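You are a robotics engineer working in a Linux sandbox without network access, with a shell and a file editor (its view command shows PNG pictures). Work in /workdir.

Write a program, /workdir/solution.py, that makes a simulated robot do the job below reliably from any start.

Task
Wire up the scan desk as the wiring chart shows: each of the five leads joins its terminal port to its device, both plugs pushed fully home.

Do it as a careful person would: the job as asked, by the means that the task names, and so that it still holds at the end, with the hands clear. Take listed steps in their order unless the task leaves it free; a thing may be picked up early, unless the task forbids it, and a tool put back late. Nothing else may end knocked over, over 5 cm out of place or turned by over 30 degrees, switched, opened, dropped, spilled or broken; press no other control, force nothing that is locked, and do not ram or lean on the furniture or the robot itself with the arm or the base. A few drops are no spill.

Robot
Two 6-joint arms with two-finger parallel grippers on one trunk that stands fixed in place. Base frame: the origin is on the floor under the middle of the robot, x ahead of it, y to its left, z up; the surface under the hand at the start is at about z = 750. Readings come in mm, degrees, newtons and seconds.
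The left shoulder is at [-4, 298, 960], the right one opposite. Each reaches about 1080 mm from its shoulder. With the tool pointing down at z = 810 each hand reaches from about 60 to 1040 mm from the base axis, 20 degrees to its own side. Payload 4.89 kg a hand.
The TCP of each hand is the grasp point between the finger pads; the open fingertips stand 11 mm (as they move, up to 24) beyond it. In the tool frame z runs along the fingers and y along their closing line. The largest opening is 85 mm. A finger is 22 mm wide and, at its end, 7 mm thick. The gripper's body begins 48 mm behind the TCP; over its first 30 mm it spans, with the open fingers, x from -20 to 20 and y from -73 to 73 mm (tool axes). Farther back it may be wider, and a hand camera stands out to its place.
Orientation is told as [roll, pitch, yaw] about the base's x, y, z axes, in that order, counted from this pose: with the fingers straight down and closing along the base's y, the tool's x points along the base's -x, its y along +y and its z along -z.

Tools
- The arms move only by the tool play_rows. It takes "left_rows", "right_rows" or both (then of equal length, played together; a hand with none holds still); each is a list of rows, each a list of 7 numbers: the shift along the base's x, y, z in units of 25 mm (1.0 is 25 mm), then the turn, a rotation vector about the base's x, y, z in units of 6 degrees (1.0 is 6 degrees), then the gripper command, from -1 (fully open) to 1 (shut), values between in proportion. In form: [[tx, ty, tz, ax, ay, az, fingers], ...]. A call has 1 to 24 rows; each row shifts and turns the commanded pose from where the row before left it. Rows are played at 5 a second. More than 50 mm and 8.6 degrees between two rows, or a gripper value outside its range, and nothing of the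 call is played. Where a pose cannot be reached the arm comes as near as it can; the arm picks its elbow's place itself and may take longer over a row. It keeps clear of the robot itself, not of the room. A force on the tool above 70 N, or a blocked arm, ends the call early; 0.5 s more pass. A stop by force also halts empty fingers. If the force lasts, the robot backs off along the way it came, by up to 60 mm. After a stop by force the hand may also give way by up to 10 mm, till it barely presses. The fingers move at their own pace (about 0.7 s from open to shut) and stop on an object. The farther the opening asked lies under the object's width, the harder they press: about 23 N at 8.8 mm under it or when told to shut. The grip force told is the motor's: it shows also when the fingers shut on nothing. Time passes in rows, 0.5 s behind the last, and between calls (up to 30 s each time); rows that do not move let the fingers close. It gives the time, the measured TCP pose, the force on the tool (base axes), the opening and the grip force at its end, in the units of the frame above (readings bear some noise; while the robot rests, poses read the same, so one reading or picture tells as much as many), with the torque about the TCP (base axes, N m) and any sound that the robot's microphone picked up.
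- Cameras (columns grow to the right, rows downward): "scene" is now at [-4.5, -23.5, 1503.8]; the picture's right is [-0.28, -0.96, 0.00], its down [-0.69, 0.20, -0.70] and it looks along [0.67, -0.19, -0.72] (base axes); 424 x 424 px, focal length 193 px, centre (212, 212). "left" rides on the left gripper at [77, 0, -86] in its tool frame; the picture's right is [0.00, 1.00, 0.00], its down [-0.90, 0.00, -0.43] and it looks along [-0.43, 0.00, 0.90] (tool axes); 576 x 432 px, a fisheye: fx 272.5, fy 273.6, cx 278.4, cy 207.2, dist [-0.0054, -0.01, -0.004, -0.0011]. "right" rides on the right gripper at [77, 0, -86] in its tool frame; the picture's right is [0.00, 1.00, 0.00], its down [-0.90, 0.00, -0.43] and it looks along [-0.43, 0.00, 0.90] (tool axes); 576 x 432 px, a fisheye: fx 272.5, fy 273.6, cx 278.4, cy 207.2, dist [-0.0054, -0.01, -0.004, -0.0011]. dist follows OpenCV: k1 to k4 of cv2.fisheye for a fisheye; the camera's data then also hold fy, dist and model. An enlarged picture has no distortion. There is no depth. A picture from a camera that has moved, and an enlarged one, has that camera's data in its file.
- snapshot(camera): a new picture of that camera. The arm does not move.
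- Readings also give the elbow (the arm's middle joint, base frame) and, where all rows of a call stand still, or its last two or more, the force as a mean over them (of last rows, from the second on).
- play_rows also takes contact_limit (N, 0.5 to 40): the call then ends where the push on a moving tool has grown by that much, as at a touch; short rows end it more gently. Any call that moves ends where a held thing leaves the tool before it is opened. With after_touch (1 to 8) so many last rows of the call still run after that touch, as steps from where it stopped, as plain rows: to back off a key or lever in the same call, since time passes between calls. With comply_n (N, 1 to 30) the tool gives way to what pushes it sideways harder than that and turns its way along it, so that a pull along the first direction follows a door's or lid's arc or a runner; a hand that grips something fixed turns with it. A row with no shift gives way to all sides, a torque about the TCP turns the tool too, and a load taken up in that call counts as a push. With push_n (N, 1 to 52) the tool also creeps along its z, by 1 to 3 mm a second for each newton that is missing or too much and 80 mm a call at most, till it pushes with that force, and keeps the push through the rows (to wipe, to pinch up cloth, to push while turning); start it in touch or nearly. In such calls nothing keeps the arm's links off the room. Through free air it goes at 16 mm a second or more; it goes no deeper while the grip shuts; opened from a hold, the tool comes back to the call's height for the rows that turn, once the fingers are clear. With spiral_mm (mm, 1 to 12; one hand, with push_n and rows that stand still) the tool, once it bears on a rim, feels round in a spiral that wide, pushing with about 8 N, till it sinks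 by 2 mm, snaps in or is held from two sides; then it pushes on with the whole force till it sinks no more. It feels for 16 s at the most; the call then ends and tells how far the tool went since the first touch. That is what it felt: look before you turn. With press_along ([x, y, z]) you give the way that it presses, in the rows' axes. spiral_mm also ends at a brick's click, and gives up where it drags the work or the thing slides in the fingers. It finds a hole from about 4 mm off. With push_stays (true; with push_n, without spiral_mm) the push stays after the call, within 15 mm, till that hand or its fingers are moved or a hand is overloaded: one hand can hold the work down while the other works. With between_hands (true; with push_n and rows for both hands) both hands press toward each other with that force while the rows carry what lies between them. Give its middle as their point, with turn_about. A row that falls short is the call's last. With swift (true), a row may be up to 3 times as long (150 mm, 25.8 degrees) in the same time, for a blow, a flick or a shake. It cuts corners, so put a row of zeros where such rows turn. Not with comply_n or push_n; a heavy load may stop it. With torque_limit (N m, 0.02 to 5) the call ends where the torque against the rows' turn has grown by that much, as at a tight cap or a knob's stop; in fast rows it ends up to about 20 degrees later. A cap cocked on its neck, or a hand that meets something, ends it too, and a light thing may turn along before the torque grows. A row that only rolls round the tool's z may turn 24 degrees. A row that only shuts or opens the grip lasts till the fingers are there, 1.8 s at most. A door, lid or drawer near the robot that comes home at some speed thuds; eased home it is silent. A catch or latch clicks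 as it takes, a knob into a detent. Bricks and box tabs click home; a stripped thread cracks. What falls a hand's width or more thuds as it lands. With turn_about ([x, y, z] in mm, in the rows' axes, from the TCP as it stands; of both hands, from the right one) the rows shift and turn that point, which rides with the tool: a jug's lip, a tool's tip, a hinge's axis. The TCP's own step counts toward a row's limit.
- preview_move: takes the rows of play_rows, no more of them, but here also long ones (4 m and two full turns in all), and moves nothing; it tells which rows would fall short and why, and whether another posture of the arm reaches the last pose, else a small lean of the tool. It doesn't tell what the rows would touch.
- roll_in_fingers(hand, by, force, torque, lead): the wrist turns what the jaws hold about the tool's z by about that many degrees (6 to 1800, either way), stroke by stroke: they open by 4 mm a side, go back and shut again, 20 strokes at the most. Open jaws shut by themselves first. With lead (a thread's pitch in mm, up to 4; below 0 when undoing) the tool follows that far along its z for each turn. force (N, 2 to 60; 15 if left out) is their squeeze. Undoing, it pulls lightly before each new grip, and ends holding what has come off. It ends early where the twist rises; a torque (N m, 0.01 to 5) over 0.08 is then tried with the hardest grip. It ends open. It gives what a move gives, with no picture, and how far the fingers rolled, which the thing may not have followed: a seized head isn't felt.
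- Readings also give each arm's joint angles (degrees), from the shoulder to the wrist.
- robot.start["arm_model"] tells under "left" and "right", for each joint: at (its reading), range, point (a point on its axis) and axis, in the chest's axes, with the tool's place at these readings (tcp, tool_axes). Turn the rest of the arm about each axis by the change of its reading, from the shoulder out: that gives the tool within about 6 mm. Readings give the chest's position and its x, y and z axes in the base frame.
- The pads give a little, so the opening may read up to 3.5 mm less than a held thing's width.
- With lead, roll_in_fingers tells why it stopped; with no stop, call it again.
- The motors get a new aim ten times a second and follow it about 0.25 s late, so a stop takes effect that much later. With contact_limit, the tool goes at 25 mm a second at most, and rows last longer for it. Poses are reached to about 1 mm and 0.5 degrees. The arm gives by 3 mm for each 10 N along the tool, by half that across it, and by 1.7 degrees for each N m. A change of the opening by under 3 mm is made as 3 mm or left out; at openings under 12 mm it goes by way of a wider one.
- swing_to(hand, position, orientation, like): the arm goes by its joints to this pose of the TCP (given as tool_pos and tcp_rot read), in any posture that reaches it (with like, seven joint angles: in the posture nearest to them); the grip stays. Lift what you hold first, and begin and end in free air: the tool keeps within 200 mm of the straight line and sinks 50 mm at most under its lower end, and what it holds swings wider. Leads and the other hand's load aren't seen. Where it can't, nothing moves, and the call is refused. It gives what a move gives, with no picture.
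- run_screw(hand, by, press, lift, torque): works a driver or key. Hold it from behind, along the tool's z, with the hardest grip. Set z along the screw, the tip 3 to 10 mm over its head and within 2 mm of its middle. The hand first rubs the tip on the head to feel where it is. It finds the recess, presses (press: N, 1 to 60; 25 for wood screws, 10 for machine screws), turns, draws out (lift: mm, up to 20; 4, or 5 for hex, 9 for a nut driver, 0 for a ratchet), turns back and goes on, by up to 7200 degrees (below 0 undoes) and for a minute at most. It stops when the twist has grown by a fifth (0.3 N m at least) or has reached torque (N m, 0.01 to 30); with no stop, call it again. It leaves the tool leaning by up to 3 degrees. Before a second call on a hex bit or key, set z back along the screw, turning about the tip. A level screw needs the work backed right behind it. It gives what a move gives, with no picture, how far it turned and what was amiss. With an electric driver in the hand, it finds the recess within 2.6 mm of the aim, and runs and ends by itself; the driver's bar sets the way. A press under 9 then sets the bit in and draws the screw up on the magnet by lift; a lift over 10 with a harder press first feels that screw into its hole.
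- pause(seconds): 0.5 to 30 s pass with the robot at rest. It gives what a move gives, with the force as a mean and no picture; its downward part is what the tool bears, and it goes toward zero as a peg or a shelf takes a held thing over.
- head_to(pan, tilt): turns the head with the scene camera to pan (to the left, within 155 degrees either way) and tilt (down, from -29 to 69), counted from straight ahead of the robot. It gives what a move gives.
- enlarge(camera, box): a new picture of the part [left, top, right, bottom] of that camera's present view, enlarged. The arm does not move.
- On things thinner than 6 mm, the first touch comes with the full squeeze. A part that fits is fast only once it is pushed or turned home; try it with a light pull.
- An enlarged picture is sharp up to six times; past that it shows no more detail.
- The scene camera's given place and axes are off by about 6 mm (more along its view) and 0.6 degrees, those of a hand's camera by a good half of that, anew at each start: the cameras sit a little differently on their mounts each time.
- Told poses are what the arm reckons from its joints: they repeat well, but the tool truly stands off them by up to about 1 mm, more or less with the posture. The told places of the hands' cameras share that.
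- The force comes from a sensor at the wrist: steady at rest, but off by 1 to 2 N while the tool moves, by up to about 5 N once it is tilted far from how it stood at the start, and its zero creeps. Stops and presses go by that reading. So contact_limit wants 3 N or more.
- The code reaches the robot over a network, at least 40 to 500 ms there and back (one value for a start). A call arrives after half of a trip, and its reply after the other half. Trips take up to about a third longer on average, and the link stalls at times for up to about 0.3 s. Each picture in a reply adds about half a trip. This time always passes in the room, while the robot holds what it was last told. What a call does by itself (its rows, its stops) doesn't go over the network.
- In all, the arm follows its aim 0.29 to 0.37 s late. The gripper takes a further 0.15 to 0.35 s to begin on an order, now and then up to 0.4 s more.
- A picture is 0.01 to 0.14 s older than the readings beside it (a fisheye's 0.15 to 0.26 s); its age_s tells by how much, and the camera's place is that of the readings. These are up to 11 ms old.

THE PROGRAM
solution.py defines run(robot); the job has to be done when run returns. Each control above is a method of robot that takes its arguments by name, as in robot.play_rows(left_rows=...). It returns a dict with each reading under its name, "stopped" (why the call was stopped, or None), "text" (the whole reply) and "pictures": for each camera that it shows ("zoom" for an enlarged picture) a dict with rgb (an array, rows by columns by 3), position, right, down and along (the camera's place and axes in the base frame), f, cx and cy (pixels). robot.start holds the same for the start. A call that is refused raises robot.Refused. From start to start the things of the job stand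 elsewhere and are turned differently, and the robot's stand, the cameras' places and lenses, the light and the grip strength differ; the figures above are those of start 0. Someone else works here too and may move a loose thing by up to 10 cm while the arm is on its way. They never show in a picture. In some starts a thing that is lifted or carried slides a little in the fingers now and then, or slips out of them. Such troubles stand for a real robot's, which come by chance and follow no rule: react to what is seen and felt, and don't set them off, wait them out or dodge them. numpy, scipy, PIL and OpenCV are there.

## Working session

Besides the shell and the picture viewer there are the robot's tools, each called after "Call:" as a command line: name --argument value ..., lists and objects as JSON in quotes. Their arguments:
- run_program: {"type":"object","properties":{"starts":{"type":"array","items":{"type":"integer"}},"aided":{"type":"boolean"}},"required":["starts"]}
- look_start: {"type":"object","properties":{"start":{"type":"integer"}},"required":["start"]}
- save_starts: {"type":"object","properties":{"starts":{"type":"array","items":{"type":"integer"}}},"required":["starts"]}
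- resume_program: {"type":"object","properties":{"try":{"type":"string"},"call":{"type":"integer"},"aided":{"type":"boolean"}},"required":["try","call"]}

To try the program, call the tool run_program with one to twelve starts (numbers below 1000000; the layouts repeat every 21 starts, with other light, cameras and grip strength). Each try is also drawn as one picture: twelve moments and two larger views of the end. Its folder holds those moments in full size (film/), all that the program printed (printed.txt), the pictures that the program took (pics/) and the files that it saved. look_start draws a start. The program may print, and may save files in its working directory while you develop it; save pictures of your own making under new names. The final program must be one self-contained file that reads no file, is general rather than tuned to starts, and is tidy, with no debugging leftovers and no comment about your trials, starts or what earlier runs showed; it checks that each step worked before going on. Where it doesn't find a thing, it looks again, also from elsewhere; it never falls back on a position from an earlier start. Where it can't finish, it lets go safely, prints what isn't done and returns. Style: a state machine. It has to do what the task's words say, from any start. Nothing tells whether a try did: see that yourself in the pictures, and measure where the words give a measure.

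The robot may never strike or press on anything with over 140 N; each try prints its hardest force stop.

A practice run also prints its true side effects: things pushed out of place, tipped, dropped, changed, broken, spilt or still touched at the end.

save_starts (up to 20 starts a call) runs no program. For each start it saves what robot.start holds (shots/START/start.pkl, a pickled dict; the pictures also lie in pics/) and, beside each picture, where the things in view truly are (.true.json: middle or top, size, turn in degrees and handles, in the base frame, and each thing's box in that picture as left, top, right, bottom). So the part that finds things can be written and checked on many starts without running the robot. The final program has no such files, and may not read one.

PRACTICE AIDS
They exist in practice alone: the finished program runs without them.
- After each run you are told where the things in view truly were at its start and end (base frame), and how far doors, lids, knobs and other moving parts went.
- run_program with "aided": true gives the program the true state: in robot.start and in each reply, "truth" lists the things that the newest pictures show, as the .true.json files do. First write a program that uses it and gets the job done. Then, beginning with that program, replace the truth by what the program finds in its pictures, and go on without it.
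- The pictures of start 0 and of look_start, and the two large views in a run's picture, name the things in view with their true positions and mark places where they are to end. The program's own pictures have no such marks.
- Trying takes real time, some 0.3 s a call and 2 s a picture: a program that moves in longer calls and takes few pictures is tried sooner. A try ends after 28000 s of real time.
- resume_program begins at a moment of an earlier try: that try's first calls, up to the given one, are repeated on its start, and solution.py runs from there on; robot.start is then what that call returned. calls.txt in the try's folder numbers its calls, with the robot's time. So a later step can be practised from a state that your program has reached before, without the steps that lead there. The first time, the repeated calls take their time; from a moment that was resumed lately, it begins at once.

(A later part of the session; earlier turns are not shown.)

Call:
run_program --starts '[2,9,11,12,13,14,15,16,17,18,19,20]' --aided true

```text
start 2: the program ran to its end; ended at 630 s after 438 calls; force stops 0; side effects: none; picture: runs/016_start2/film.png
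truly, at the start (base frame, mm): green lead middle [626.0, 85.0, 752.0]; green plug middle [768.0, 75.0, 755.0], turned -108.0 degrees; green plug middle [748.0, 12.0, 755.0], turned -108.0 degrees; blue lead middle [670.0, -68.0, 752.0]; blue plug middle [812.0, -83.0, 755.0], turned -109.0 degrees; blue plug middle [790.0, -145.0, 755.0], turned -109.0 degrees; red lead middle [692.0, -357.0, 753.0]; red plug middle [845.0, -325.0, 755.0], turned -91.0 degrees; red plug middle [813.0, -385.0, 756.0], turned -83.0 degrees; yellow lead middle [713.0, -413.0, 753.0]; yellow plug middle [848.0, -444.0, 756.0], turned -111.0 degrees; yellow plug middle [831.0, -503.0, 756.0], turned -112.0 degrees; purple lead middle [632.0, -623.0, 752.0]; purple plug middle [766.0, -570.0, 755.0], turned -81.0 degrees; purple plug middle [776.0, -634.0, 755.0], turned -81.0 degrees
truly, at the end (base frame, mm): green lead middle [777.0, -78.0, 771.0]; green plug middle [900.0, 75.0, 793.0], turned -90.0 degrees; green plug middle [900.0, -235.0, 793.0], turned -90.0 degrees; blue lead middle [764.0, -121.0, 767.0]; blue plug middle [900.0, -70.0, 793.0], turned -90.0 degrees; blue plug middle [900.0, -190.0, 793.0], turned -90.0 degrees; red lead middle [770.0, -375.0, 768.0]; red plug middle [900.0, -280.0, 793.0], turned -90.0 degrees; red plug middle [901.0, -460.0, 793.0], turned -90.0 degrees; yellow lead middle [769.0, -438.0, 768.0]; yellow plug middle [902.0, -325.0, 793.0], turned -90.0 degrees; yellow plug middle [903.0, -567.0, 793.0], turned -90.0 degrees; purple lead middle [780.0, -535.0, 769.0]; purple plug middle [903.0, -370.0, 793.0], turned -90.0 degrees; purple plug middle [903.0, -692.0, 793.0], turned -90.0 degrees

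start 9: the program ran to its end; ended at 984 s after 617 calls; force stops 0; side effects: none; picture: runs/016_start9/film.png
truly, at the start (base frame, mm): green lead middle [711.0, 79.0, 752.0]; green plug middle [853.0, 65.0, 755.0], turned -109.0 degrees; green plug middle [831.0, 3.0, 755.0], turned -109.0 degrees; blue lead middle [696.0, -208.0, 752.0]; blue plug middle [795.0, -105.0, 755.0], turned -58.0 degrees; blue plug middle [830.0, -161.0, 755.0], turned -58.0 degrees; red lead middle [689.0, -282.0, 755.0]; red plug middle [829.0, -307.0, 755.0], turned -89.0 degrees; yellow lead middle [695.0, -382.0, 754.0]; yellow plug middle [846.0, -358.0, 756.0], turned -90.0 degrees; yellow plug middle [823.0, -422.0, 757.0], turned -90.0 degrees; purple lead middle [718.0, -487.0, 753.0]; purple plug middle [859.0, -463.0, 755.0], turned -93.0 degrees; purple plug middle [857.0, -528.0, 755.0], turned -93.0 degrees
truly, at the end (base frame, mm): green lead middle [778.0, -78.0, 771.0]; green plug middle [901.0, 75.0, 793.0], turned -90.0 degrees; green plug middle [901.0, -235.0, 793.0], turned -90.0 degrees; blue lead middle [764.0, -136.0, 767.0]; blue plug middle [900.0, -70.0, 793.0], turned -90.0 degrees; blue plug middle [900.0, -190.0, 793.0], turned -90.0 degrees; red lead middle [763.0, -368.0, 762.0]; red plug middle [894.0, -458.0, 782.0], turned -90.0 degrees; yellow lead middle [765.0, -512.0, 760.0]; yellow plug middle [893.0, -405.0, 756.0], turned -46.0 degrees; yellow plug middle [902.0, -567.0, 793.0], turned -90.0 degrees; purple lead middle [779.0, -534.0, 769.0]; purple plug middle [903.0, -370.0, 792.0], turned -89.0 degrees; purple plug middle [903.0, -692.0, 793.0], turned -90.0 degrees
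shift_plug: the fingers met something on their way down
shift_plug: the plug is no longer where it was
shift_plug: the plug is no longer where it was
shift_plug: the plug is no longer where it was
shift_plug: the plug is no longer where it was
shift_plug: the plug is no longer where it was
shift_plug: the plug is no longer where it was
inspect: the plug is not where it was seen
inspect: the plug is not where it was seen
inspect: the plug is not where it was seen
inspect: the plug is not where it was seen
Not done: 1 plug(s) of the lead in row 3 of the chart are not seen to be home.
Not done: 1 plug(s) of the lead in row 4 of the chart are not seen to be home.

start 11: the program ran to its end; ended at 608 s after 405 calls; force stops 0; side effects: none; picture: runs/016_start11/film.png
truly, at the start (base frame, mm): green lead middle [691.0, 5.0, 753.0]; green plug middle [819.0, 65.0, 755.0], turned -79.0 degrees; green plug middle [835.0, 2.0, 755.0], turned -81.0 degrees; blue lead middle [695.0, -36.0, 753.0]; blue plug middle [826.0, -93.0, 755.0], turned -128.0 degrees; blue plug middle [786.0, -145.0, 755.0], turned -127.0 degrees; red lead middle [719.0, -221.0, 752.0]; red plug middle [859.0, -164.0, 755.0], turned -101.0 degrees; red plug middle [846.0, -229.0, 755.0], turned -101.0 degrees; yellow lead middle [665.0, -434.0, 752.0]; yellow plug middle [808.0, -414.0, 756.0], turned -95.0 degrees; yellow plug middle [802.0, -480.0, 756.0], turned -95.0 degrees; purple lead middle [719.0, -704.0, 752.0]; purple plug middle [817.0, -597.0, 755.0], turned -56.0 degrees; purple plug middle [854.0, -652.0, 755.0], turned -56.0 degrees
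truly, at the end (base frame, mm): green lead middle [778.0, -79.0, 769.0]; green plug middle [901.0, 74.0, 793.0], turned -90.0 degrees; green plug middle [900.0, -235.0, 794.0], turned -90.0 degrees; blue lead middle [763.0, -132.0, 768.0]; blue plug middle [900.0, -70.0, 793.0], turned -90.0 degrees; blue plug middle [900.0, -190.0, 793.0], turned -90.0 degrees; red lead middle [770.0, -405.0, 769.0]; red plug middle [900.0, -280.0, 793.0], turned -90.0 degrees; yellow lead middle [769.0, -451.0, 767.0]; yellow plug middle [902.0, -325.0, 793.0], turned -90.0 degrees; yellow plug middle [902.0, -568.0, 793.0], turned -90.0 degrees; purple lead middle [779.0, -534.0, 770.0]; purple plug middle [903.0, -371.0, 793.0], turned -90.0 degrees; purple plug middle [903.0, -692.0, 793.0], turned -90.0 degrees

start 12: the program ran to its end; ended at 756 s after 422 calls; force stops 0; side effects: none; picture: runs/016_start12/film.png
truly, at the start (base frame, mm): green lead middle [697.0, 90.0, 752.0]; green plug middle [839.0, 87.0, 755.0], turned -104.0 degrees; green plug middle [823.0, 23.0, 755.0], turned -105.0 degrees; blue lead middle [714.0, -82.0, 752.0]; blue plug middle [851.0, -118.0, 755.0], turned -118.0 degrees; blue plug middle [820.0, -177.0, 755.0], turned -118.0 degrees; red lead middle [727.0, -283.0, 753.0]; red plug middle [865.0, -322.0, 755.0], turned -93.0 degrees; yellow lead middle [733.0, -413.0, 752.0]; yellow plug middle [872.0, -374.0, 756.0], turned -94.0 degrees; yellow plug middle [873.0, -440.0, 756.0], turned -89.0 degrees; purple lead middle [683.0, -630.0, 752.0]; purple plug middle [787.0, -529.0, 755.0], turned -59.0 degrees; purple plug middle [821.0, -586.0, 755.0], turned -59.0 degrees
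truly, at the end (base frame, mm): green lead middle [778.0, -83.0, 771.0]; green plug middle [901.0, 75.0, 793.0], turned -90.0 degrees; green plug middle [900.0, -235.0, 793.0], turned -90.0 degrees; blue lead middle [765.0, -121.0, 767.0]; blue plug middle [900.0, -70.0, 793.0], turned -90.0 degrees; blue plug middle [900.0, -190.0, 793.0], turned -90.0 degrees; red lead middle [764.0, -372.0, 768.0]; red plug middle [900.0, -460.0, 793.0], turned -90.0 degrees; yellow lead middle [769.0, -450.0, 768.0]; yellow plug middle [902.0, -325.0, 793.0], turned -90.0 degrees; yellow plug middle [902.0, -567.0, 793.0], turned -90.0 degrees; purple lead middle [779.0, -534.0, 770.0]; purple plug middle [903.0, -370.0, 793.0], turned -90.0 degrees; purple plug middle [903.0, -692.0, 793.0], turned -90.0 degrees

start 13: the program ran to its end; ended at 798 s after 507 calls; force stops 0; side effects: none; picture: runs/016_start13/film.png
truly, at the start (base frame, mm): green lead middle [700.0, -36.0, 753.0]; green plug middle [795.0, 72.0, 755.0], turned -57.0 degrees; green plug middle [831.0, 15.0, 755.0], turned -52.0 degrees; blue lead middle [708.0, -101.0, 754.0]; blue plug middle [854.0, -88.0, 755.0], turned -97.0 degrees; blue plug middle [837.0, -154.0, 755.0], turned -97.0 degrees; red lead middle [691.0, -203.0, 753.0]; red plug middle [809.0, -285.0, 755.0], turned -109.0 degrees; yellow lead middle [668.0, -531.0, 755.0]; yellow plug middle [759.0, -420.0, 756.0], turned -61.0 degrees; yellow plug middle [801.0, -473.0, 756.0], turned -50.0 degrees; purple lead middle [650.0, -563.0, 753.0]; purple plug middle [786.0, -523.0, 756.0], turned -71.0 degrees; purple plug middle [792.0, -595.0, 756.0], turned -94.0 degrees
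truly, at the end (base frame, mm): green lead middle [778.0, -79.0, 767.0]; green plug middle [900.0, 74.0, 793.0], turned -89.0 degrees; green plug middle [900.0, -235.0, 792.0], turned -90.0 degrees; blue lead middle [763.0, -168.0, 766.0]; blue plug middle [900.0, -71.0, 793.0], turned -90.0 degrees; blue plug middle [885.0, -302.0, 760.0], turned -127.0 degrees; red lead middle [767.0, -350.0, 769.0]; red plug middle [900.0, -280.0, 793.0], turned -90.0 degrees; red plug middle [900.0, -460.0, 793.0], turned -90.0 degrees; yellow lead middle [768.0, -449.0, 766.0]; yellow plug middle [902.0, -325.0, 793.0], turned -90.0 degrees; yellow plug middle [902.0, -567.0, 793.0], turned -90.0 degrees; purple lead middle [780.0, -530.0, 769.0]; purple plug middle [903.0, -370.0, 793.0], turned -90.0 degrees; purple plug middle [903.0, -692.0, 793.0], turned -90.0 degrees
inspect: the plug is not where it was seen
inspect: the plug is not where it was seen
inspect: the plug is not where it was seen
inspect: the plug is not where it was seen
inspect: the plug is not where it was seen
inspect: the plug is not where it was seen
inspect: the plug is not where it was seen
Not done: 1 plug(s) of the lead in row 1 of the chart are not seen to be home.

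start 14: the program ran to its end; ended at 703 s after 464 calls; force stops 0; side effects: none; picture: runs/016_start14/film.png
truly, at the start (base frame, mm): green lead middle [658.0, 40.0, 752.0]; green plug middle [800.0, 31.0, 755.0], turned -107.0 degrees; green plug middle [780.0, -32.0, 755.0], turned -107.0 degrees; blue lead middle [679.0, -118.0, 752.0]; blue plug middle [820.0, -97.0, 755.0], turned -95.0 degrees; blue plug middle [814.0, -163.0, 755.0], turned -95.0 degrees; red lead middle [706.0, -288.0, 753.0]; yellow lead middle [725.0, -322.0, 753.0]; yellow plug middle [858.0, -378.0, 756.0], turned -126.0 degrees; yellow plug middle [819.0, -431.0, 756.0], turned -126.0 degrees; purple lead middle [650.0, -571.0, 752.0]; purple plug middle [794.0, -560.0, 755.0], turned -99.0 degrees; purple plug middle [784.0, -625.0, 755.0], turned -99.0 degrees
truly, at the end (base frame, mm): green lead middle [777.0, -79.0, 771.0]; green plug middle [901.0, 74.0, 793.0], turned -90.0 degrees; green plug middle [900.0, -235.0, 793.0], turned -90.0 degrees; blue lead middle [764.0, -121.0, 767.0]; blue plug middle [900.0, -70.0, 793.0], turned -90.0 degrees; blue plug middle [900.0, -190.0, 793.0], turned -90.0 degrees; red lead middle [764.0, -374.0, 768.0]; yellow lead middle [769.0, -451.0, 768.0]; yellow plug middle [902.0, -325.0, 793.0], turned -90.0 degrees; yellow plug middle [902.0, -568.0, 793.0], turned -90.0 degrees; purple lead middle [779.0, -534.0, 770.0]; purple plug middle [903.0, -370.0, 793.0], turned -90.0 degrees; purple plug middle [903.0, -692.0, 793.0], turned -90.0 degrees
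carry: the right arm was stopped: stopped in row 6 (right hand): the held thing left the tool; the commanded pose is now the measured one

start 15: the program ran to its end; ended at 828 s after 468 calls; force stops 0; side effects: none; picture: runs/016_start15/film.png
truly, at the start (base frame, mm): green lead middle [678.0, 90.0, 752.0]; green plug middle [816.0, 53.0, 755.0], turned -118.0 degrees; green plug middle [784.0, -5.0, 755.0], turned -118.0 degrees; blue lead middle [645.0, -74.0, 752.0]; blue plug middle [785.0, -96.0, 755.0], turned -112.0 degrees; blue plug middle [760.0, -157.0, 755.0], turned -112.0 degrees; red lead middle [728.0, -111.0, 754.0]; red plug middle [868.0, -129.0, 755.0], turned -108.0 degrees; yellow lead middle [636.0, -305.0, 752.0]; yellow plug middle [779.0, -287.0, 756.0], turned -96.0 degrees; yellow plug middle [771.0, -353.0, 756.0], turned -96.0 degrees; purple lead middle [660.0, -506.0, 752.0]; purple plug middle [799.0, -465.0, 755.0], turned -87.0 degrees; purple plug middle [803.0, -530.0, 755.0], turned -87.0 degrees
truly, at the end (base frame, mm): green lead middle [788.0, -108.0, 772.0]; green plug middle [900.0, 75.0, 793.0], turned -90.0 degrees; green plug middle [901.0, -235.0, 793.0], turned -90.0 degrees; blue lead middle [764.0, -121.0, 767.0]; blue plug middle [900.0, -70.0, 793.0], turned -90.0 degrees; blue plug middle [900.0, -190.0, 793.0], turned -90.0 degrees; red lead middle [770.0, -343.0, 769.0]; red plug middle [901.0, -280.0, 793.0], turned -90.0 degrees; yellow lead middle [769.0, -443.0, 768.0]; yellow plug middle [903.0, -325.0, 793.0], turned -90.0 degrees; yellow plug middle [903.0, -567.0, 793.0], turned -90.0 degrees; purple lead middle [780.0, -534.0, 767.0]; purple plug middle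 [903.0, -370.0, 793.0], turned -90.0 degrees; purple plug middle [903.0, -692.0, 793.0], turned -90.0 degrees

start 16: the program ran to its end; ended at 655 s after 421 calls; force stops 0; side effects: none; picture: runs/016_start16/film.png
truly, at the start (base frame, mm): green lead middle [589.0, 1.0, 748.0]; green plug middle [715.0, 65.0, 755.0], turned -77.0 degrees; green plug middle [731.0, 1.0, 755.0], turned -77.0 degrees; blue lead middle [650.0, -131.0, 754.0]; blue plug middle [783.0, -88.0, 755.0], turned -83.0 degrees; blue plug middle [793.0, -153.0, 755.0], turned -89.0 degrees; red lead middle [719.0, -140.0, 752.0]; red plug middle [857.0, -137.0, 755.0], turned -104.0 degrees; yellow lead middle [673.0, -414.0, 752.0]; yellow plug middle [817.0, -408.0, 756.0], turned -101.0 degrees; yellow plug middle [804.0, -473.0, 756.0], turned -101.0 degrees; purple lead middle [725.0, -576.0, 752.0]; purple plug middle [868.0, -556.0, 755.0], turned -95.0 degrees; purple plug middle [862.0, -622.0, 755.0], turned -95.0 degrees
truly, at the end (base frame, mm): green lead middle [778.0, -79.0, 769.0]; green plug middle [900.0, 75.0, 793.0], turned -90.0 degrees; green plug middle [901.0, -235.0, 793.0], turned -90.0 degrees; blue lead middle [778.0, -176.0, 769.0]; blue plug middle [900.0, -70.0, 793.0], turned -90.0 degrees; blue plug middle [900.0, -190.0, 792.0], turned -90.0 degrees; red lead middle [765.0, -358.0, 769.0]; red plug middle [900.0, -280.0, 793.0], turned -90.0 degrees; yellow lead middle [769.0, -439.0, 767.0]; yellow plug middle [903.0, -325.0, 793.0], turned -90.0 degrees; yellow plug middle [903.0, -567.0, 793.0], turned -90.0 degrees; purple lead middle [780.0, -535.0, 769.0]; purple plug middle [903.0, -370.0, 793.0], turned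 -90.0 degrees; purple plug middle [903.0, -692.0, 793.0], turned -90.0 degrees

start 17: the program ran to its end; ended at 596 s after 443 calls; force stops 0; side effects: none; picture: runs/016_start17/film.png
truly, at the start (base frame, mm): green lead middle [608.0, -60.0, 751.0]; green plug middle [746.0, -24.0, 755.0], turned -89.0 degrees; green plug middle [747.0, -90.0, 755.0], turned -89.0 degrees; blue lead middle [705.0, -187.0, 752.0]; blue plug middle [833.0, -124.0, 755.0], turned -77.0 degrees; blue plug middle [847.0, -188.0, 755.0], turned -77.0 degrees; red lead middle [703.0, -354.0, 753.0]; red plug middle [799.0, -255.0, 755.0], turned -56.0 degrees; red plug middle [841.0, -302.0, 755.0], turned -63.0 degrees; yellow lead middle [697.0, -413.0, 753.0]; yellow plug middle [841.0, -408.0, 756.0], turned -101.0 degrees; yellow plug middle [825.0, -491.0, 756.0], turned -111.0 degrees; purple lead middle [647.0, -503.0, 754.0]; purple plug middle [773.0, -515.0, 755.0], turned -117.0 degrees; purple plug middle [783.0, -596.0, 755.0], turned -110.0 degrees
truly, at the end (base frame, mm): green lead middle [779.0, -77.0, 770.0]; green plug middle [901.0, 74.0, 793.0], turned -90.0 degrees; green plug middle [900.0, -235.0, 793.0], turned -90.0 degrees; blue lead middle [765.0, -150.0, 768.0]; blue plug middle [900.0, -70.0, 793.0], turned -90.0 degrees; blue plug middle [900.0, -190.0, 793.0], turned -90.0 degrees; red lead middle [765.0, -378.0, 767.0]; red plug middle [900.0, -280.0, 793.0], turned -90.0 degrees; red plug middle [900.0, -461.0, 793.0], turned -90.0 degrees; yellow lead middle [768.0, -443.0, 769.0]; yellow plug middle [902.0, -325.0, 793.0], turned -90.0 degrees; yellow plug middle [902.0, -568.0, 793.0], turned -90.0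 degrees; purple lead middle [779.0, -534.0, 769.0]; purple plug middle [903.0, -371.0, 793.0], turned -90.0 degrees; purple plug middle [903.0, -692.0, 793.0], turned -90.0 degrees
shift_plug: the fingers met something on their way down

start 18: the program ran to its end; ended at 1055 s after 604 calls; force stops 0; side effects: none; picture: runs/016_start18/film.png
truly, at the start (base frame, mm): green lead middle [582.0, -9.0, 746.0]; green plug middle [712.0, 47.0, 755.0], turned -80.0 degrees; green plug middle [723.0, -18.0, 755.0], turned -80.0 degrees; blue lead middle [665.0, -188.0, 753.0]; blue plug middle [764.0, -84.0, 755.0], turned -62.0 degrees; blue plug middle [796.0, -141.0, 755.0], turned -62.0 degrees; red lead middle [695.0, -314.0, 755.0]; red plug middle [811.0, -230.0, 755.0], turned -67.0 degrees; red plug middle [836.0, -291.0, 755.0], turned -69.0 degrees; yellow lead middle [673.0, -345.0, 754.0]; yellow plug middle [821.0, -385.0, 757.0], turned -107.0 degrees; yellow plug middle [776.0, -425.0, 756.0], turned -117.0 degrees; purple lead middle [638.0, -568.0, 752.0]; purple plug middle [782.0, -578.0, 755.0], turned -107.0 degrees; purple plug middle [763.0, -641.0, 755.0], turned -107.0 degrees
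truly, at the end (base frame, mm): green lead middle [778.0, -79.0, 768.0]; green plug middle [901.0, 74.0, 793.0], turned -90.0 degrees; green plug middle [900.0, -235.0, 793.0], turned -90.0 degrees; blue lead middle [798.0, -203.0, 768.0]; blue plug middle [900.0, -70.0, 793.0], turned -90.0 degrees; blue plug middle [900.0, -190.0, 793.0], turned -90.0 degrees; red lead middle [767.0, -300.0, 775.0]; red plug middle [900.0, -280.0, 793.0], turned -90.0 degrees; red plug middle [883.0, -413.0, 765.0], turned -117.0 degrees; yellow lead middle [800.0, -411.0, 777.0]; yellow plug middle [902.0, -325.0, 793.0], turned -89.0 degrees; yellow plug middle [902.0, -568.0, 793.0], turned -90.0 degrees; purple lead middle [780.0, -533.0, 766.0]; purple plug middle [903.0, -370.0, 793.0], turned -90.0 degrees; purple plug middle [903.0, -692.0, 793.0], turned -90.0 degrees
shift_plug: there is no way to shift the plug
shift_plug: there is no way to shift the plug
shift_plug: there is no way to shift the plug
shift_plug: there is no way to shift the plug
shift_plug: there is no way to shift the plug
shift_plug: there is no way to shift the plug
Not done: 1 plug(s) of the lead in row 3 of the chart are not seen to be home.

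start 19: the program ran to its end; ended at 622 s after 427 calls; force stops 0; side effects: none; picture: runs/016_start19/film.png
truly, at the start (base frame, mm): green lead middle [654.0, 165.0, 752.0]; green plug middle [790.0, 126.0, 755.0], turned -119.0 degrees; green plug middle [758.0, 69.0, 755.0], turned -119.0 degrees; blue lead middle [665.0, -70.0, 752.0]; blue plug middle [806.0, -52.0, 755.0], turned -96.0 degrees; blue plug middle [799.0, -118.0, 755.0], turned -96.0 degrees; red lead middle [681.0, -233.0, 752.0]; red plug middle [818.0, -194.0, 755.0], turned -88.0 degrees; red plug middle [821.0, -260.0, 755.0], turned -88.0 degrees; yellow lead middle [720.0, -459.0, 752.0]; yellow plug middle [825.0, -359.0, 756.0], turned -60.0 degrees; yellow plug middle [858.0, -416.0, 756.0], turned -60.0 degrees; purple lead middle [652.0, -619.0, 752.0]; purple plug middle [766.0, -529.0, 755.0], turned -65.0 degrees; purple plug middle [793.0, -589.0, 755.0], turned -65.0 degrees
truly, at the end (base frame, mm): green lead middle [777.0, -28.0, 771.0]; green plug middle [900.0, 125.0, 793.0], turned -90.0 degrees; green plug middle [901.0, -185.0, 793.0], turned -90.0 degrees; blue lead middle [764.0, -71.0, 767.0]; blue plug middle [901.0, -20.0, 793.0], turned -90.0 degrees; blue plug middle [901.0, -140.0, 793.0], turned -90.0 degrees; red lead middle [764.0, -316.0, 769.0]; red plug middle [901.0, -230.0, 793.0], turned -90.0 degrees; red plug middle [900.0, -410.0, 793.0], turned -90.0 degrees; yellow lead middle [769.0, -403.0, 767.0]; yellow plug middle [903.0, -275.0, 793.0], turned -90.0 degrees; yellow plug middle [903.0, -517.0, 793.0], turned -90.0 degrees; purple lead middle [779.0, -483.0, 771.0]; purple plug middle [903.0, -320.0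, 793.0], turned -90.0 degrees; purple plug middle [903.0, -642.0, 793.0], turned -90.0 degrees

start 20: the program ran to its end; ended at 650 s after 406 calls; force stops 0; side effects: none; picture: runs/016_start20/film.png
truly, at the start (base frame, mm): green lead middle [717.0, -14.0, 752.0]; green plug middle [839.0, 56.0, 755.0], turned -76.0 degrees; green plug middle [861.0, -7.0, 755.0], turned -74.0 degrees; blue lead middle [729.0, -42.0, 754.0]; blue plug middle [869.0, -65.0, 755.0], turned -111.0 degrees; blue plug middle [847.0, -114.0, 755.0], turned -100.0 degrees; red lead middle [723.0, -310.0, 752.0]; red plug middle [814.0, -201.0, 755.0], turned -53.0 degrees; red plug middle [854.0, -254.0, 755.0], turned -53.0 degrees; yellow lead middle [676.0, -478.0, 752.0]; yellow plug middle [817.0, -444.0, 756.0], turned -90.0 degrees; yellow plug middle [817.0, -510.0, 756.0], turned -89.0 degrees; purple lead middle [655.0, -553.0, 754.0]; purple plug middle [790.0, -584.0, 755.0], turned -118.0 degrees; purple plug middle [774.0, -646.0, 755.0], turned -110.0 degrees
truly, at the end (base frame, mm): green lead middle [777.0, -78.0, 771.0]; green plug middle [900.0, 75.0, 793.0], turned -90.0 degrees; green plug middle [901.0, -235.0, 793.0], turned -90.0 degrees; blue lead middle [764.0, -135.0, 767.0]; blue plug middle [901.0, -70.0, 793.0], turned -90.0 degrees; blue plug middle [901.0, -190.0, 793.0], turned -90.0 degrees; red lead middle [768.0, -388.0, 768.0]; red plug middle [900.0, -280.0, 793.0], turned -90.0 degrees; red plug middle [901.0, -460.0, 793.0], turned -90.0 degrees; yellow lead middle [769.0, -433.0, 767.0]; yellow plug middle [903.0, -325.0, 793.0], turned -90.0 degrees; yellow plug middle [903.0, -567.0, 793.0],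 turned -90.0 degrees; purple lead middle [780.0, -535.0, 769.0]; purple plug middle [903.0, -370.0, 793.0], turned -90.0 degrees; purple plug middle [903.0, -692.0, 793.0], turned -90.0 degrees
```

```bash
cd /workdir && cp -r src dev/src_016 && python dev/sum.py 016 | cut -c1-360
```

```text
##### 016_start11
  s9  s0  s1  s8  s5  s7  s4  s2  s3  s6 c c c c c c c c c c END 607
##### 016_start12
  s1  s2  s9  s8  s7  s5  s4 
 514 s6 v80 (798 -524 756 h31 0.89) shift@-14c0> v84 (848 -494 756 h31 0.89) t(0.1,0) a(1.1,0) OK[12.9 0.3 -0.1]  s3  s0 c c c c c c c c c c END 756
##### 016_start13
  s1  s0  s9  s5  s6  s8 
 394 s7 v72 (823 -291 755 h-20 0.90) t(0.8,0) a(0.8,4) OK[9.8 -0.1 -1.2]  s4 
 497 s2 v88 !!the plug is not where it was seen 
 514 s3 v92 (846 24 755 h40 0.76) shift@-14c0> v96 (852 -8 756 r2 p3 h30 0.89) ok 
 597 s2 v104 !!the plug is not where it was seen 
 613 s2 v108 !!the plug is not where it was seen 
 628 s2 v112 !!the plug is not where it was seen 
 643 s2 v116 !!the plug is not where it was seen 
 659 s2 v120 !!the plug is not where it was seen 
 674 s2 v124 !!the plug is not where it was seen c c c c c c c c c END 796
##### 016_start14
  s1  s2  s0  s9 
 271 clear8:s6 v56 (811 -556 756 h8 0.89) shift@-14c0>  s8 
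 360 s7 v71 (858 -314 755 h13 0.90) t(0.6,2) LOST !!the right arm was stopped: stopped in row   s7  s5  s4 
 544 s3 v102 (794 -37 755 h-18 0.87) shift@-61c7> v106 (723 -20 755 h-39 0.89) ok  s6 c c c c c c c c c c END 703
##### 016_start15
  s0 
 136 s1 v31 (798 -101 755 h-22 0.88) shift@-29Hc2> v35 (768 -114 755 h-28 0.90) ok  s9  s8  s5  s6  s7 
 524 s2 v83 (789 -175 755 h-20 1.00) shift@-8c0> v87 (829 -196 755 h-25 0.89) ok 
 609 s3 v95 (797 -11 755 h-28 0.90) shift@-14c0> v99 (767 -1 755 h-26 0.90) ok 
 697 s4 v107 (816 -6 757 r-1 p8 h93 0.84) shift@-16c0> v111 (872 -119 755 h38 0.89) ok c c c c c c c c c c END 828
##### 016_start16
  s9 
 123 s1 v31 (797 -86 755 h8 0.89) shift@-2c1> v35 (806 -56 755 h4 0.90) ok  s5  s0  s6  s8  s7  s2  s4  s3 c c c c c c c c c c END 655
##### 016_start17
  s2  s9 
 154 s8 v39 (838 -494 756 h-21 0.90) shift@-14c0> !!the fingers met something on their way dow  s0 
 227 s8 v54 (838 -495 756 h-21 0.89) shift@-5c0> v58 (858 -474 756 h-23 0.90) ok  s7  s5  s4  s6  s3  s1 c c c c c c c c c c END 595
##### 016_start18
  s5  s1  s9  s0 
 323 s2 v55 (815 -119 755 h49 0.89) shift@-2c1> v59 (810 -131 755 h53 0.89) ok  s6 
 478 s8 v75 (786 -432 756 h-28 0.86) shift@-53c6> v79 (714 -471 756 h-25 0.90) ok  s7 
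 630 s4 v95 (905 -294 755 r-1 p12 h-15 0.90) shift@-205c31> POP s4  s3 c c c c c7:0.0/.00 c7:0.0/.00 c7:0.0/.00 
 796 s7 v122 (894 -418 759 r1 p-0 h-16 0.47) !!there is no way to shift the plug 
 817 s7 v128 (894 -418 759 r2 p-1 h-20 0.49) !!there is no way to shift the plug 
 839 s7 v134 (894 -418 759 r1 p-0 h-18 0.49) !!there is no way to shift the plug 
 860 s7 v140 (894 -418 759 r2 p-2 h-18 0.48) !!there is no way to shift the plug 
 881 s7 v146 (894 -418 759 r2 p-1 h-19 0.49) !!there is no way to shift the plug 
 902 s7 v152 (894 -418 760 r2 p-1 h-18 0.48) !!there is no way to shift the plug c c c c c c c c c END 1052
##### 016_start19
  s1  s2  s0  s9 
 261 clear8:s6 v55 (777 -524 756 h25 0.89) shift@-11c0>  s8  s7  s4  s5  s6  s3 c c c c c c c c c c END 622
##### 016_start2
  s4  s1  s2 
 209 s0 v47 (782 70 755 h-18 0.90) t(1.6,2) a(0.1,0) OK[9.4 0.8 -0.9]  s9  s5 
 357 s7 v71 (848 -271 755 r1 p9 h37 0.82) shift@-125c14> v75 (685 -327 755 h78 0.87) shift@-93c10> v79 (755 -386 755 h66 0.90) ok  s6  s8  s3 c c c c c c c c c c END 630
##### 016_start20
  s0  s9  s5  s7  s4  s2  s1  s3  s6  s8 c c c c c c c c c c END 649
##### 016_start9
  s0 
 127 s2 v32 (841 -154 755 h32 0.89) t(1.1,3) a(0.9,3) OK[8.4 0.2 0.5]  s1  s9 
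 292 s8 v56 (832 -424 756 h6 0.90) t(1.7,4) a(0.5,0) OK[12.3 0.4 1.1]  s7  s4 
 454 s5 v80 (898 -395 756 h48 0.90) shift@-65c54> POP !!the fingers met something on their way dow 
 488 s6 v87 (884 -461 756 h36 0.89) shift@-43c6> v91 (845 -492 756 h34 0.89) ok  s3 
 625 s5 v107 (900 -398 756 h43 0.89) shift@-126c54> !!the plug is no longer where it was 
 653 s5 v114 (900 -398 756 h43 0.89) shift@-122c48> !!the plug is no longer where it was 
 677 s5 v121 (900 -398 756 h43 0.89) shift@-122c50> !!the plug is no longer where it was 
 700 s5 v128 (900 -398 756 h43 0.89) shift@-122c51> !!the plug is no longer where it was 
 724 s5 v135 (900 -398 756 h43 0.89) shift@-119c55> !!the plug is no longer where it was 
 748 s5 v142 (900 -398 756 h43 0.88) shift@-126c47> !!the plug is no longer where it was c c c7:5.7/.27 c7:3.9/.15 c7:9.6/.20 
 812 s7 v166 !!the plug is not where it was seen 
 830 s7 v170 !!the plug is not where it was seen 
 843 s7 v177 !!the plug is not where it was seen 
 861 s7 v181 !!the plug is not where it was seen c c c c c c c c END 983
```

```bash
cd /workdir && wc -l src/*.py && cat src/10_head.py src/20_view.py
```

```text
   55 src/10_head.py
  112 src/20_view.py
  191 src/30_sockets.py
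  364 src/40_plugs.py
  131 src/50_arm.py
  232 src/60_job.py
  358 src/70_work.py
 1443 total
"""Wire up the scan desk: read the wiring chart and push each lead's two plugs into their sockets.

Lengths are in mm, angles in degrees, forces in newtons, all in the robot's base frame.
"""
from dataclasses import dataclass, field, replace
from functools import lru_cache

import cv2
import numpy as np
from scipy.optimize import least_squares, linear_sum_assignment
from scipy.spatial.transform import Rotation

X, Y, Z = np.eye(3)
STILL = np.zeros(3)
DESK_Z = 750.0
LEAD_COUNT = 5
SOCKET_RISE = 44.0      # of a socket's middle over the desk; a first guess, measured later
LABEL_RISE = 15.0       # of a label's middle over its socket
BEZEL = (26.0, 18.0)
DEVICE_RISE = 155.0     # nothing near the devices' fronts is taller
BOOT = 10.0             # length of the sleeve between a plug and its cable
CABLE = 4.0

STIFFNESS = 3.3         # of an arm, N to a millimetre
FINGER_TIP = 24.3       # beyond the TCP, with the fingers nearly shut
FINGER_CORNER = np.array([-11.0, 0.0, FINGER_TIP])      # the fingertips' corner on the side away from the camera
TILT = 20.0             # the hand leans back so far while it holds a plug, to stay clear of the devices
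HOLD_BEHIND = 22.2      # the TCP is then so far behind the front of the plug's body
HOLD_RISE = 27.5        # and so far over its underside

# How far a plug may be from where it is expected: along its own three axes, and about them.
ON_THE_DESK = np.array([2.0, 2.0, 0.05, 0.1, 0.1, 3.0])
IN_THE_FINGERS = np.array([0.02, 0.02, 4.0, 0.02, 6.0, 0.02])
IN_A_SOCKET = np.array([5.0, 1.0, 0.3, 0.5, 1.0, 2.0])


@dataclass(frozen=True)
class Kind:
    """A kind of plug with its socket. Sizes are (length, width, height), the hole's (width, height)."""
    name: str
    body: tuple
    tip: tuple
    hole: tuple
    round: bool = False


KINDS = (Kind("USB", (28.0, 17.0, 10.0), (9.0, 12.0, 4.5), (13.3, 5.8)),
         Kind("LAN", (28.0, 15.0, 13.0), (12.0, 11.7, 8.0), (13.1, 9.2)),
         Kind("audio", (28.0, 11.0, 11.0), (12.0, 3.5, 3.5), (4.8, 4.8), True))


class Trouble(Exception):
    """A step did not work; the text says what was seen or felt."""


# ---------------------------------------------------------------- geometry and pictures

def turn(roll=0.0, pitch=0.0, yaw=0.0):
    return Rotation.from_euler("xyz", [roll, pitch, yaw], degrees=True).as_matrix()


def tool_axes(roll=0.0, pitch=0.0, yaw=0.0):
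    return turn(roll, pitch, yaw) @ np.diag([-1.0, 1.0, -1.0])


def wrap(angle):
    return (angle + 180.0) % 360.0 - 180.0


def heading_of(direction):
    return float(np.degrees(np.arctan2(direction[1], direction[0])))


def grid(middle, across, down, size, step):
    """The points of a raster on a plane, size = (width, height) around its middle."""
    a, b = (np.arange(-round(s / step / 2), round(s / step / 2) + 1) * step for s in size)
    return middle + a[None, :, None] * across + b[:, None, None] * down


def peak(score):
    """The best value of a score map and its place, from the map's middle, to a fraction of a cell."""
    _, best, _, (u, v) = cv2.minMaxLoc(score)
    place = np.array([u, v], float)
    for axis, line in enumerate((score[v, max(u - 1, 0):u + 2], score[max(v - 1, 0):v + 2, u])):
        if len(line) < 3:
            return -1.0, np.zeros(2)
        place[axis] += 0.5 * (line[0] - line[2]) / min(line[0] - 2 * line[1] + line[2], -1e-9)
    return best, place - (np.array(score.shape[::-1]) - 1) / 2


class View:
    """A picture with its camera. A hand camera's told place is corrected by its measured mount."""

    def __init__(self, picture, tool=None):
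        self.rgb = picture["rgb"]
        self.told_position = np.array(picture["position"], float)
        self.told_axes = np.array([picture[key] for key in ("right", "down", "along")], float)
        self.position, self.axes = self.told_position, self.told_axes
        self.focal = np.array([picture["f"], picture.get("fy") or picture["f"]], float)
        self.centre = np.array([picture["cx"], picture["cy"]], float)
        self.fisheye = picture.get("model") == "fisheye"
        self.size = np.array(self.rgb.shape[1::-1])
        self.tool = tool
        self.desk_colour = None
        self._hsv, self._masks = None, {}

    def mounted(self, mount):
        """Apply a mount error: shift (mm) and rotation vector (degrees) in the tool's axes."""
        self.position = self.told_position + self.tool @ mount[:3]
        self.axes = self.told_axes @ Rotation.from_rotvec(self.tool @ mount[3:], degrees=True).as_matrix().T
        return self

    def project(self, points):
        local = (np.asarray(points, float) - self.position) @ self.axes.T
        flat, depth = local[..., :2], local[..., 2:]
        if self.fisheye:
            radius = np.linalg.norm(flat, axis=-1, keepdims=True) + 1e-9
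            return self.centre + self.focal * flat / radius * np.arctan2(radius, depth)
        return self.centre + self.focal * flat / np.maximum(depth, 1e-3)

    def rays(self, pixels):
        flat = (np.asarray(pixels, float) - self.centre) / self.focal
        return np.concatenate([flat, np.ones_like(flat[..., :1])], -1) @ self.axes

    def on_plane(self, pixels, point, normal):
        rays = self.rays(pixels)
        return self.position + rays * (((point - self.position) @ normal) / (rays @ normal))[..., None]

    def shows(self, points, border=0.0):
        pixels = self.project(points)
        return np.all((pixels >= border) & (pixels <= self.size - 1 - border), -1)

    def scale(self, point):
        """Millimetres to a pixel at this point."""
        return float((point - self.position) @ self.axes[2] / self.focal[0])

    def sample(self, points, image=None):
        """The picture, or an image of its size, at a two-dimensional array of points."""
        pixels = self.project(points).astype(np.float32)
        return cv2.remap(self.rgb if image is None else image, pixels[..., 0], pixels[..., 1], cv2.INTER_LINEAR)

    def median_colour(self, points):
        return np.median(self.sample(points)[self.shows(points)], axis=0)

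    def hsv(self):
        """Hue, saturation and value, with the colours balanced so that the desk is grey."""
        if self._hsv is None:
            gains = (self.desk_colour.mean() / self.desk_colour / 255).astype(np.float32)
            smooth = cv2.GaussianBlur(self.rgb.astype(np.float32), (0, 0), 0.7)
            self._hsv = cv2.split(cv2.cvtColor(smooth * gains, cv2.COLOR_RGB2HSV))
        return self._hsv

    def tint(self, colour):
        """How much of a colour each pixel has; unlike saturation, this is weak in shadows and reflections."""
        hue, saturation, value = self.hsv()
        return saturation * value * np.cos(np.radians(hue - colour[0]))

    def coloured(self, colours):
        """For each pixel, how surely (0 to 1) it has one of these colours, given as (hue, saturation)."""
        hue, saturation, value = self.hsv()
        for colour in set(colours) - set(self._masks):
            self._masks[colour] = (np.clip((saturation - 0.47 * colour[1]) / 0.16 + 0.5, 0, 1)
                                   * np.clip((22 - np.abs(wrap(hue - colour[0]))) / 8, 0, 1)
                                   * np.clip((value * saturation - 0.04) / 0.04, 0, 1)).astype(np.float32)
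        return np.max([self._masks[colour] for colour in colours], axis=0)
```

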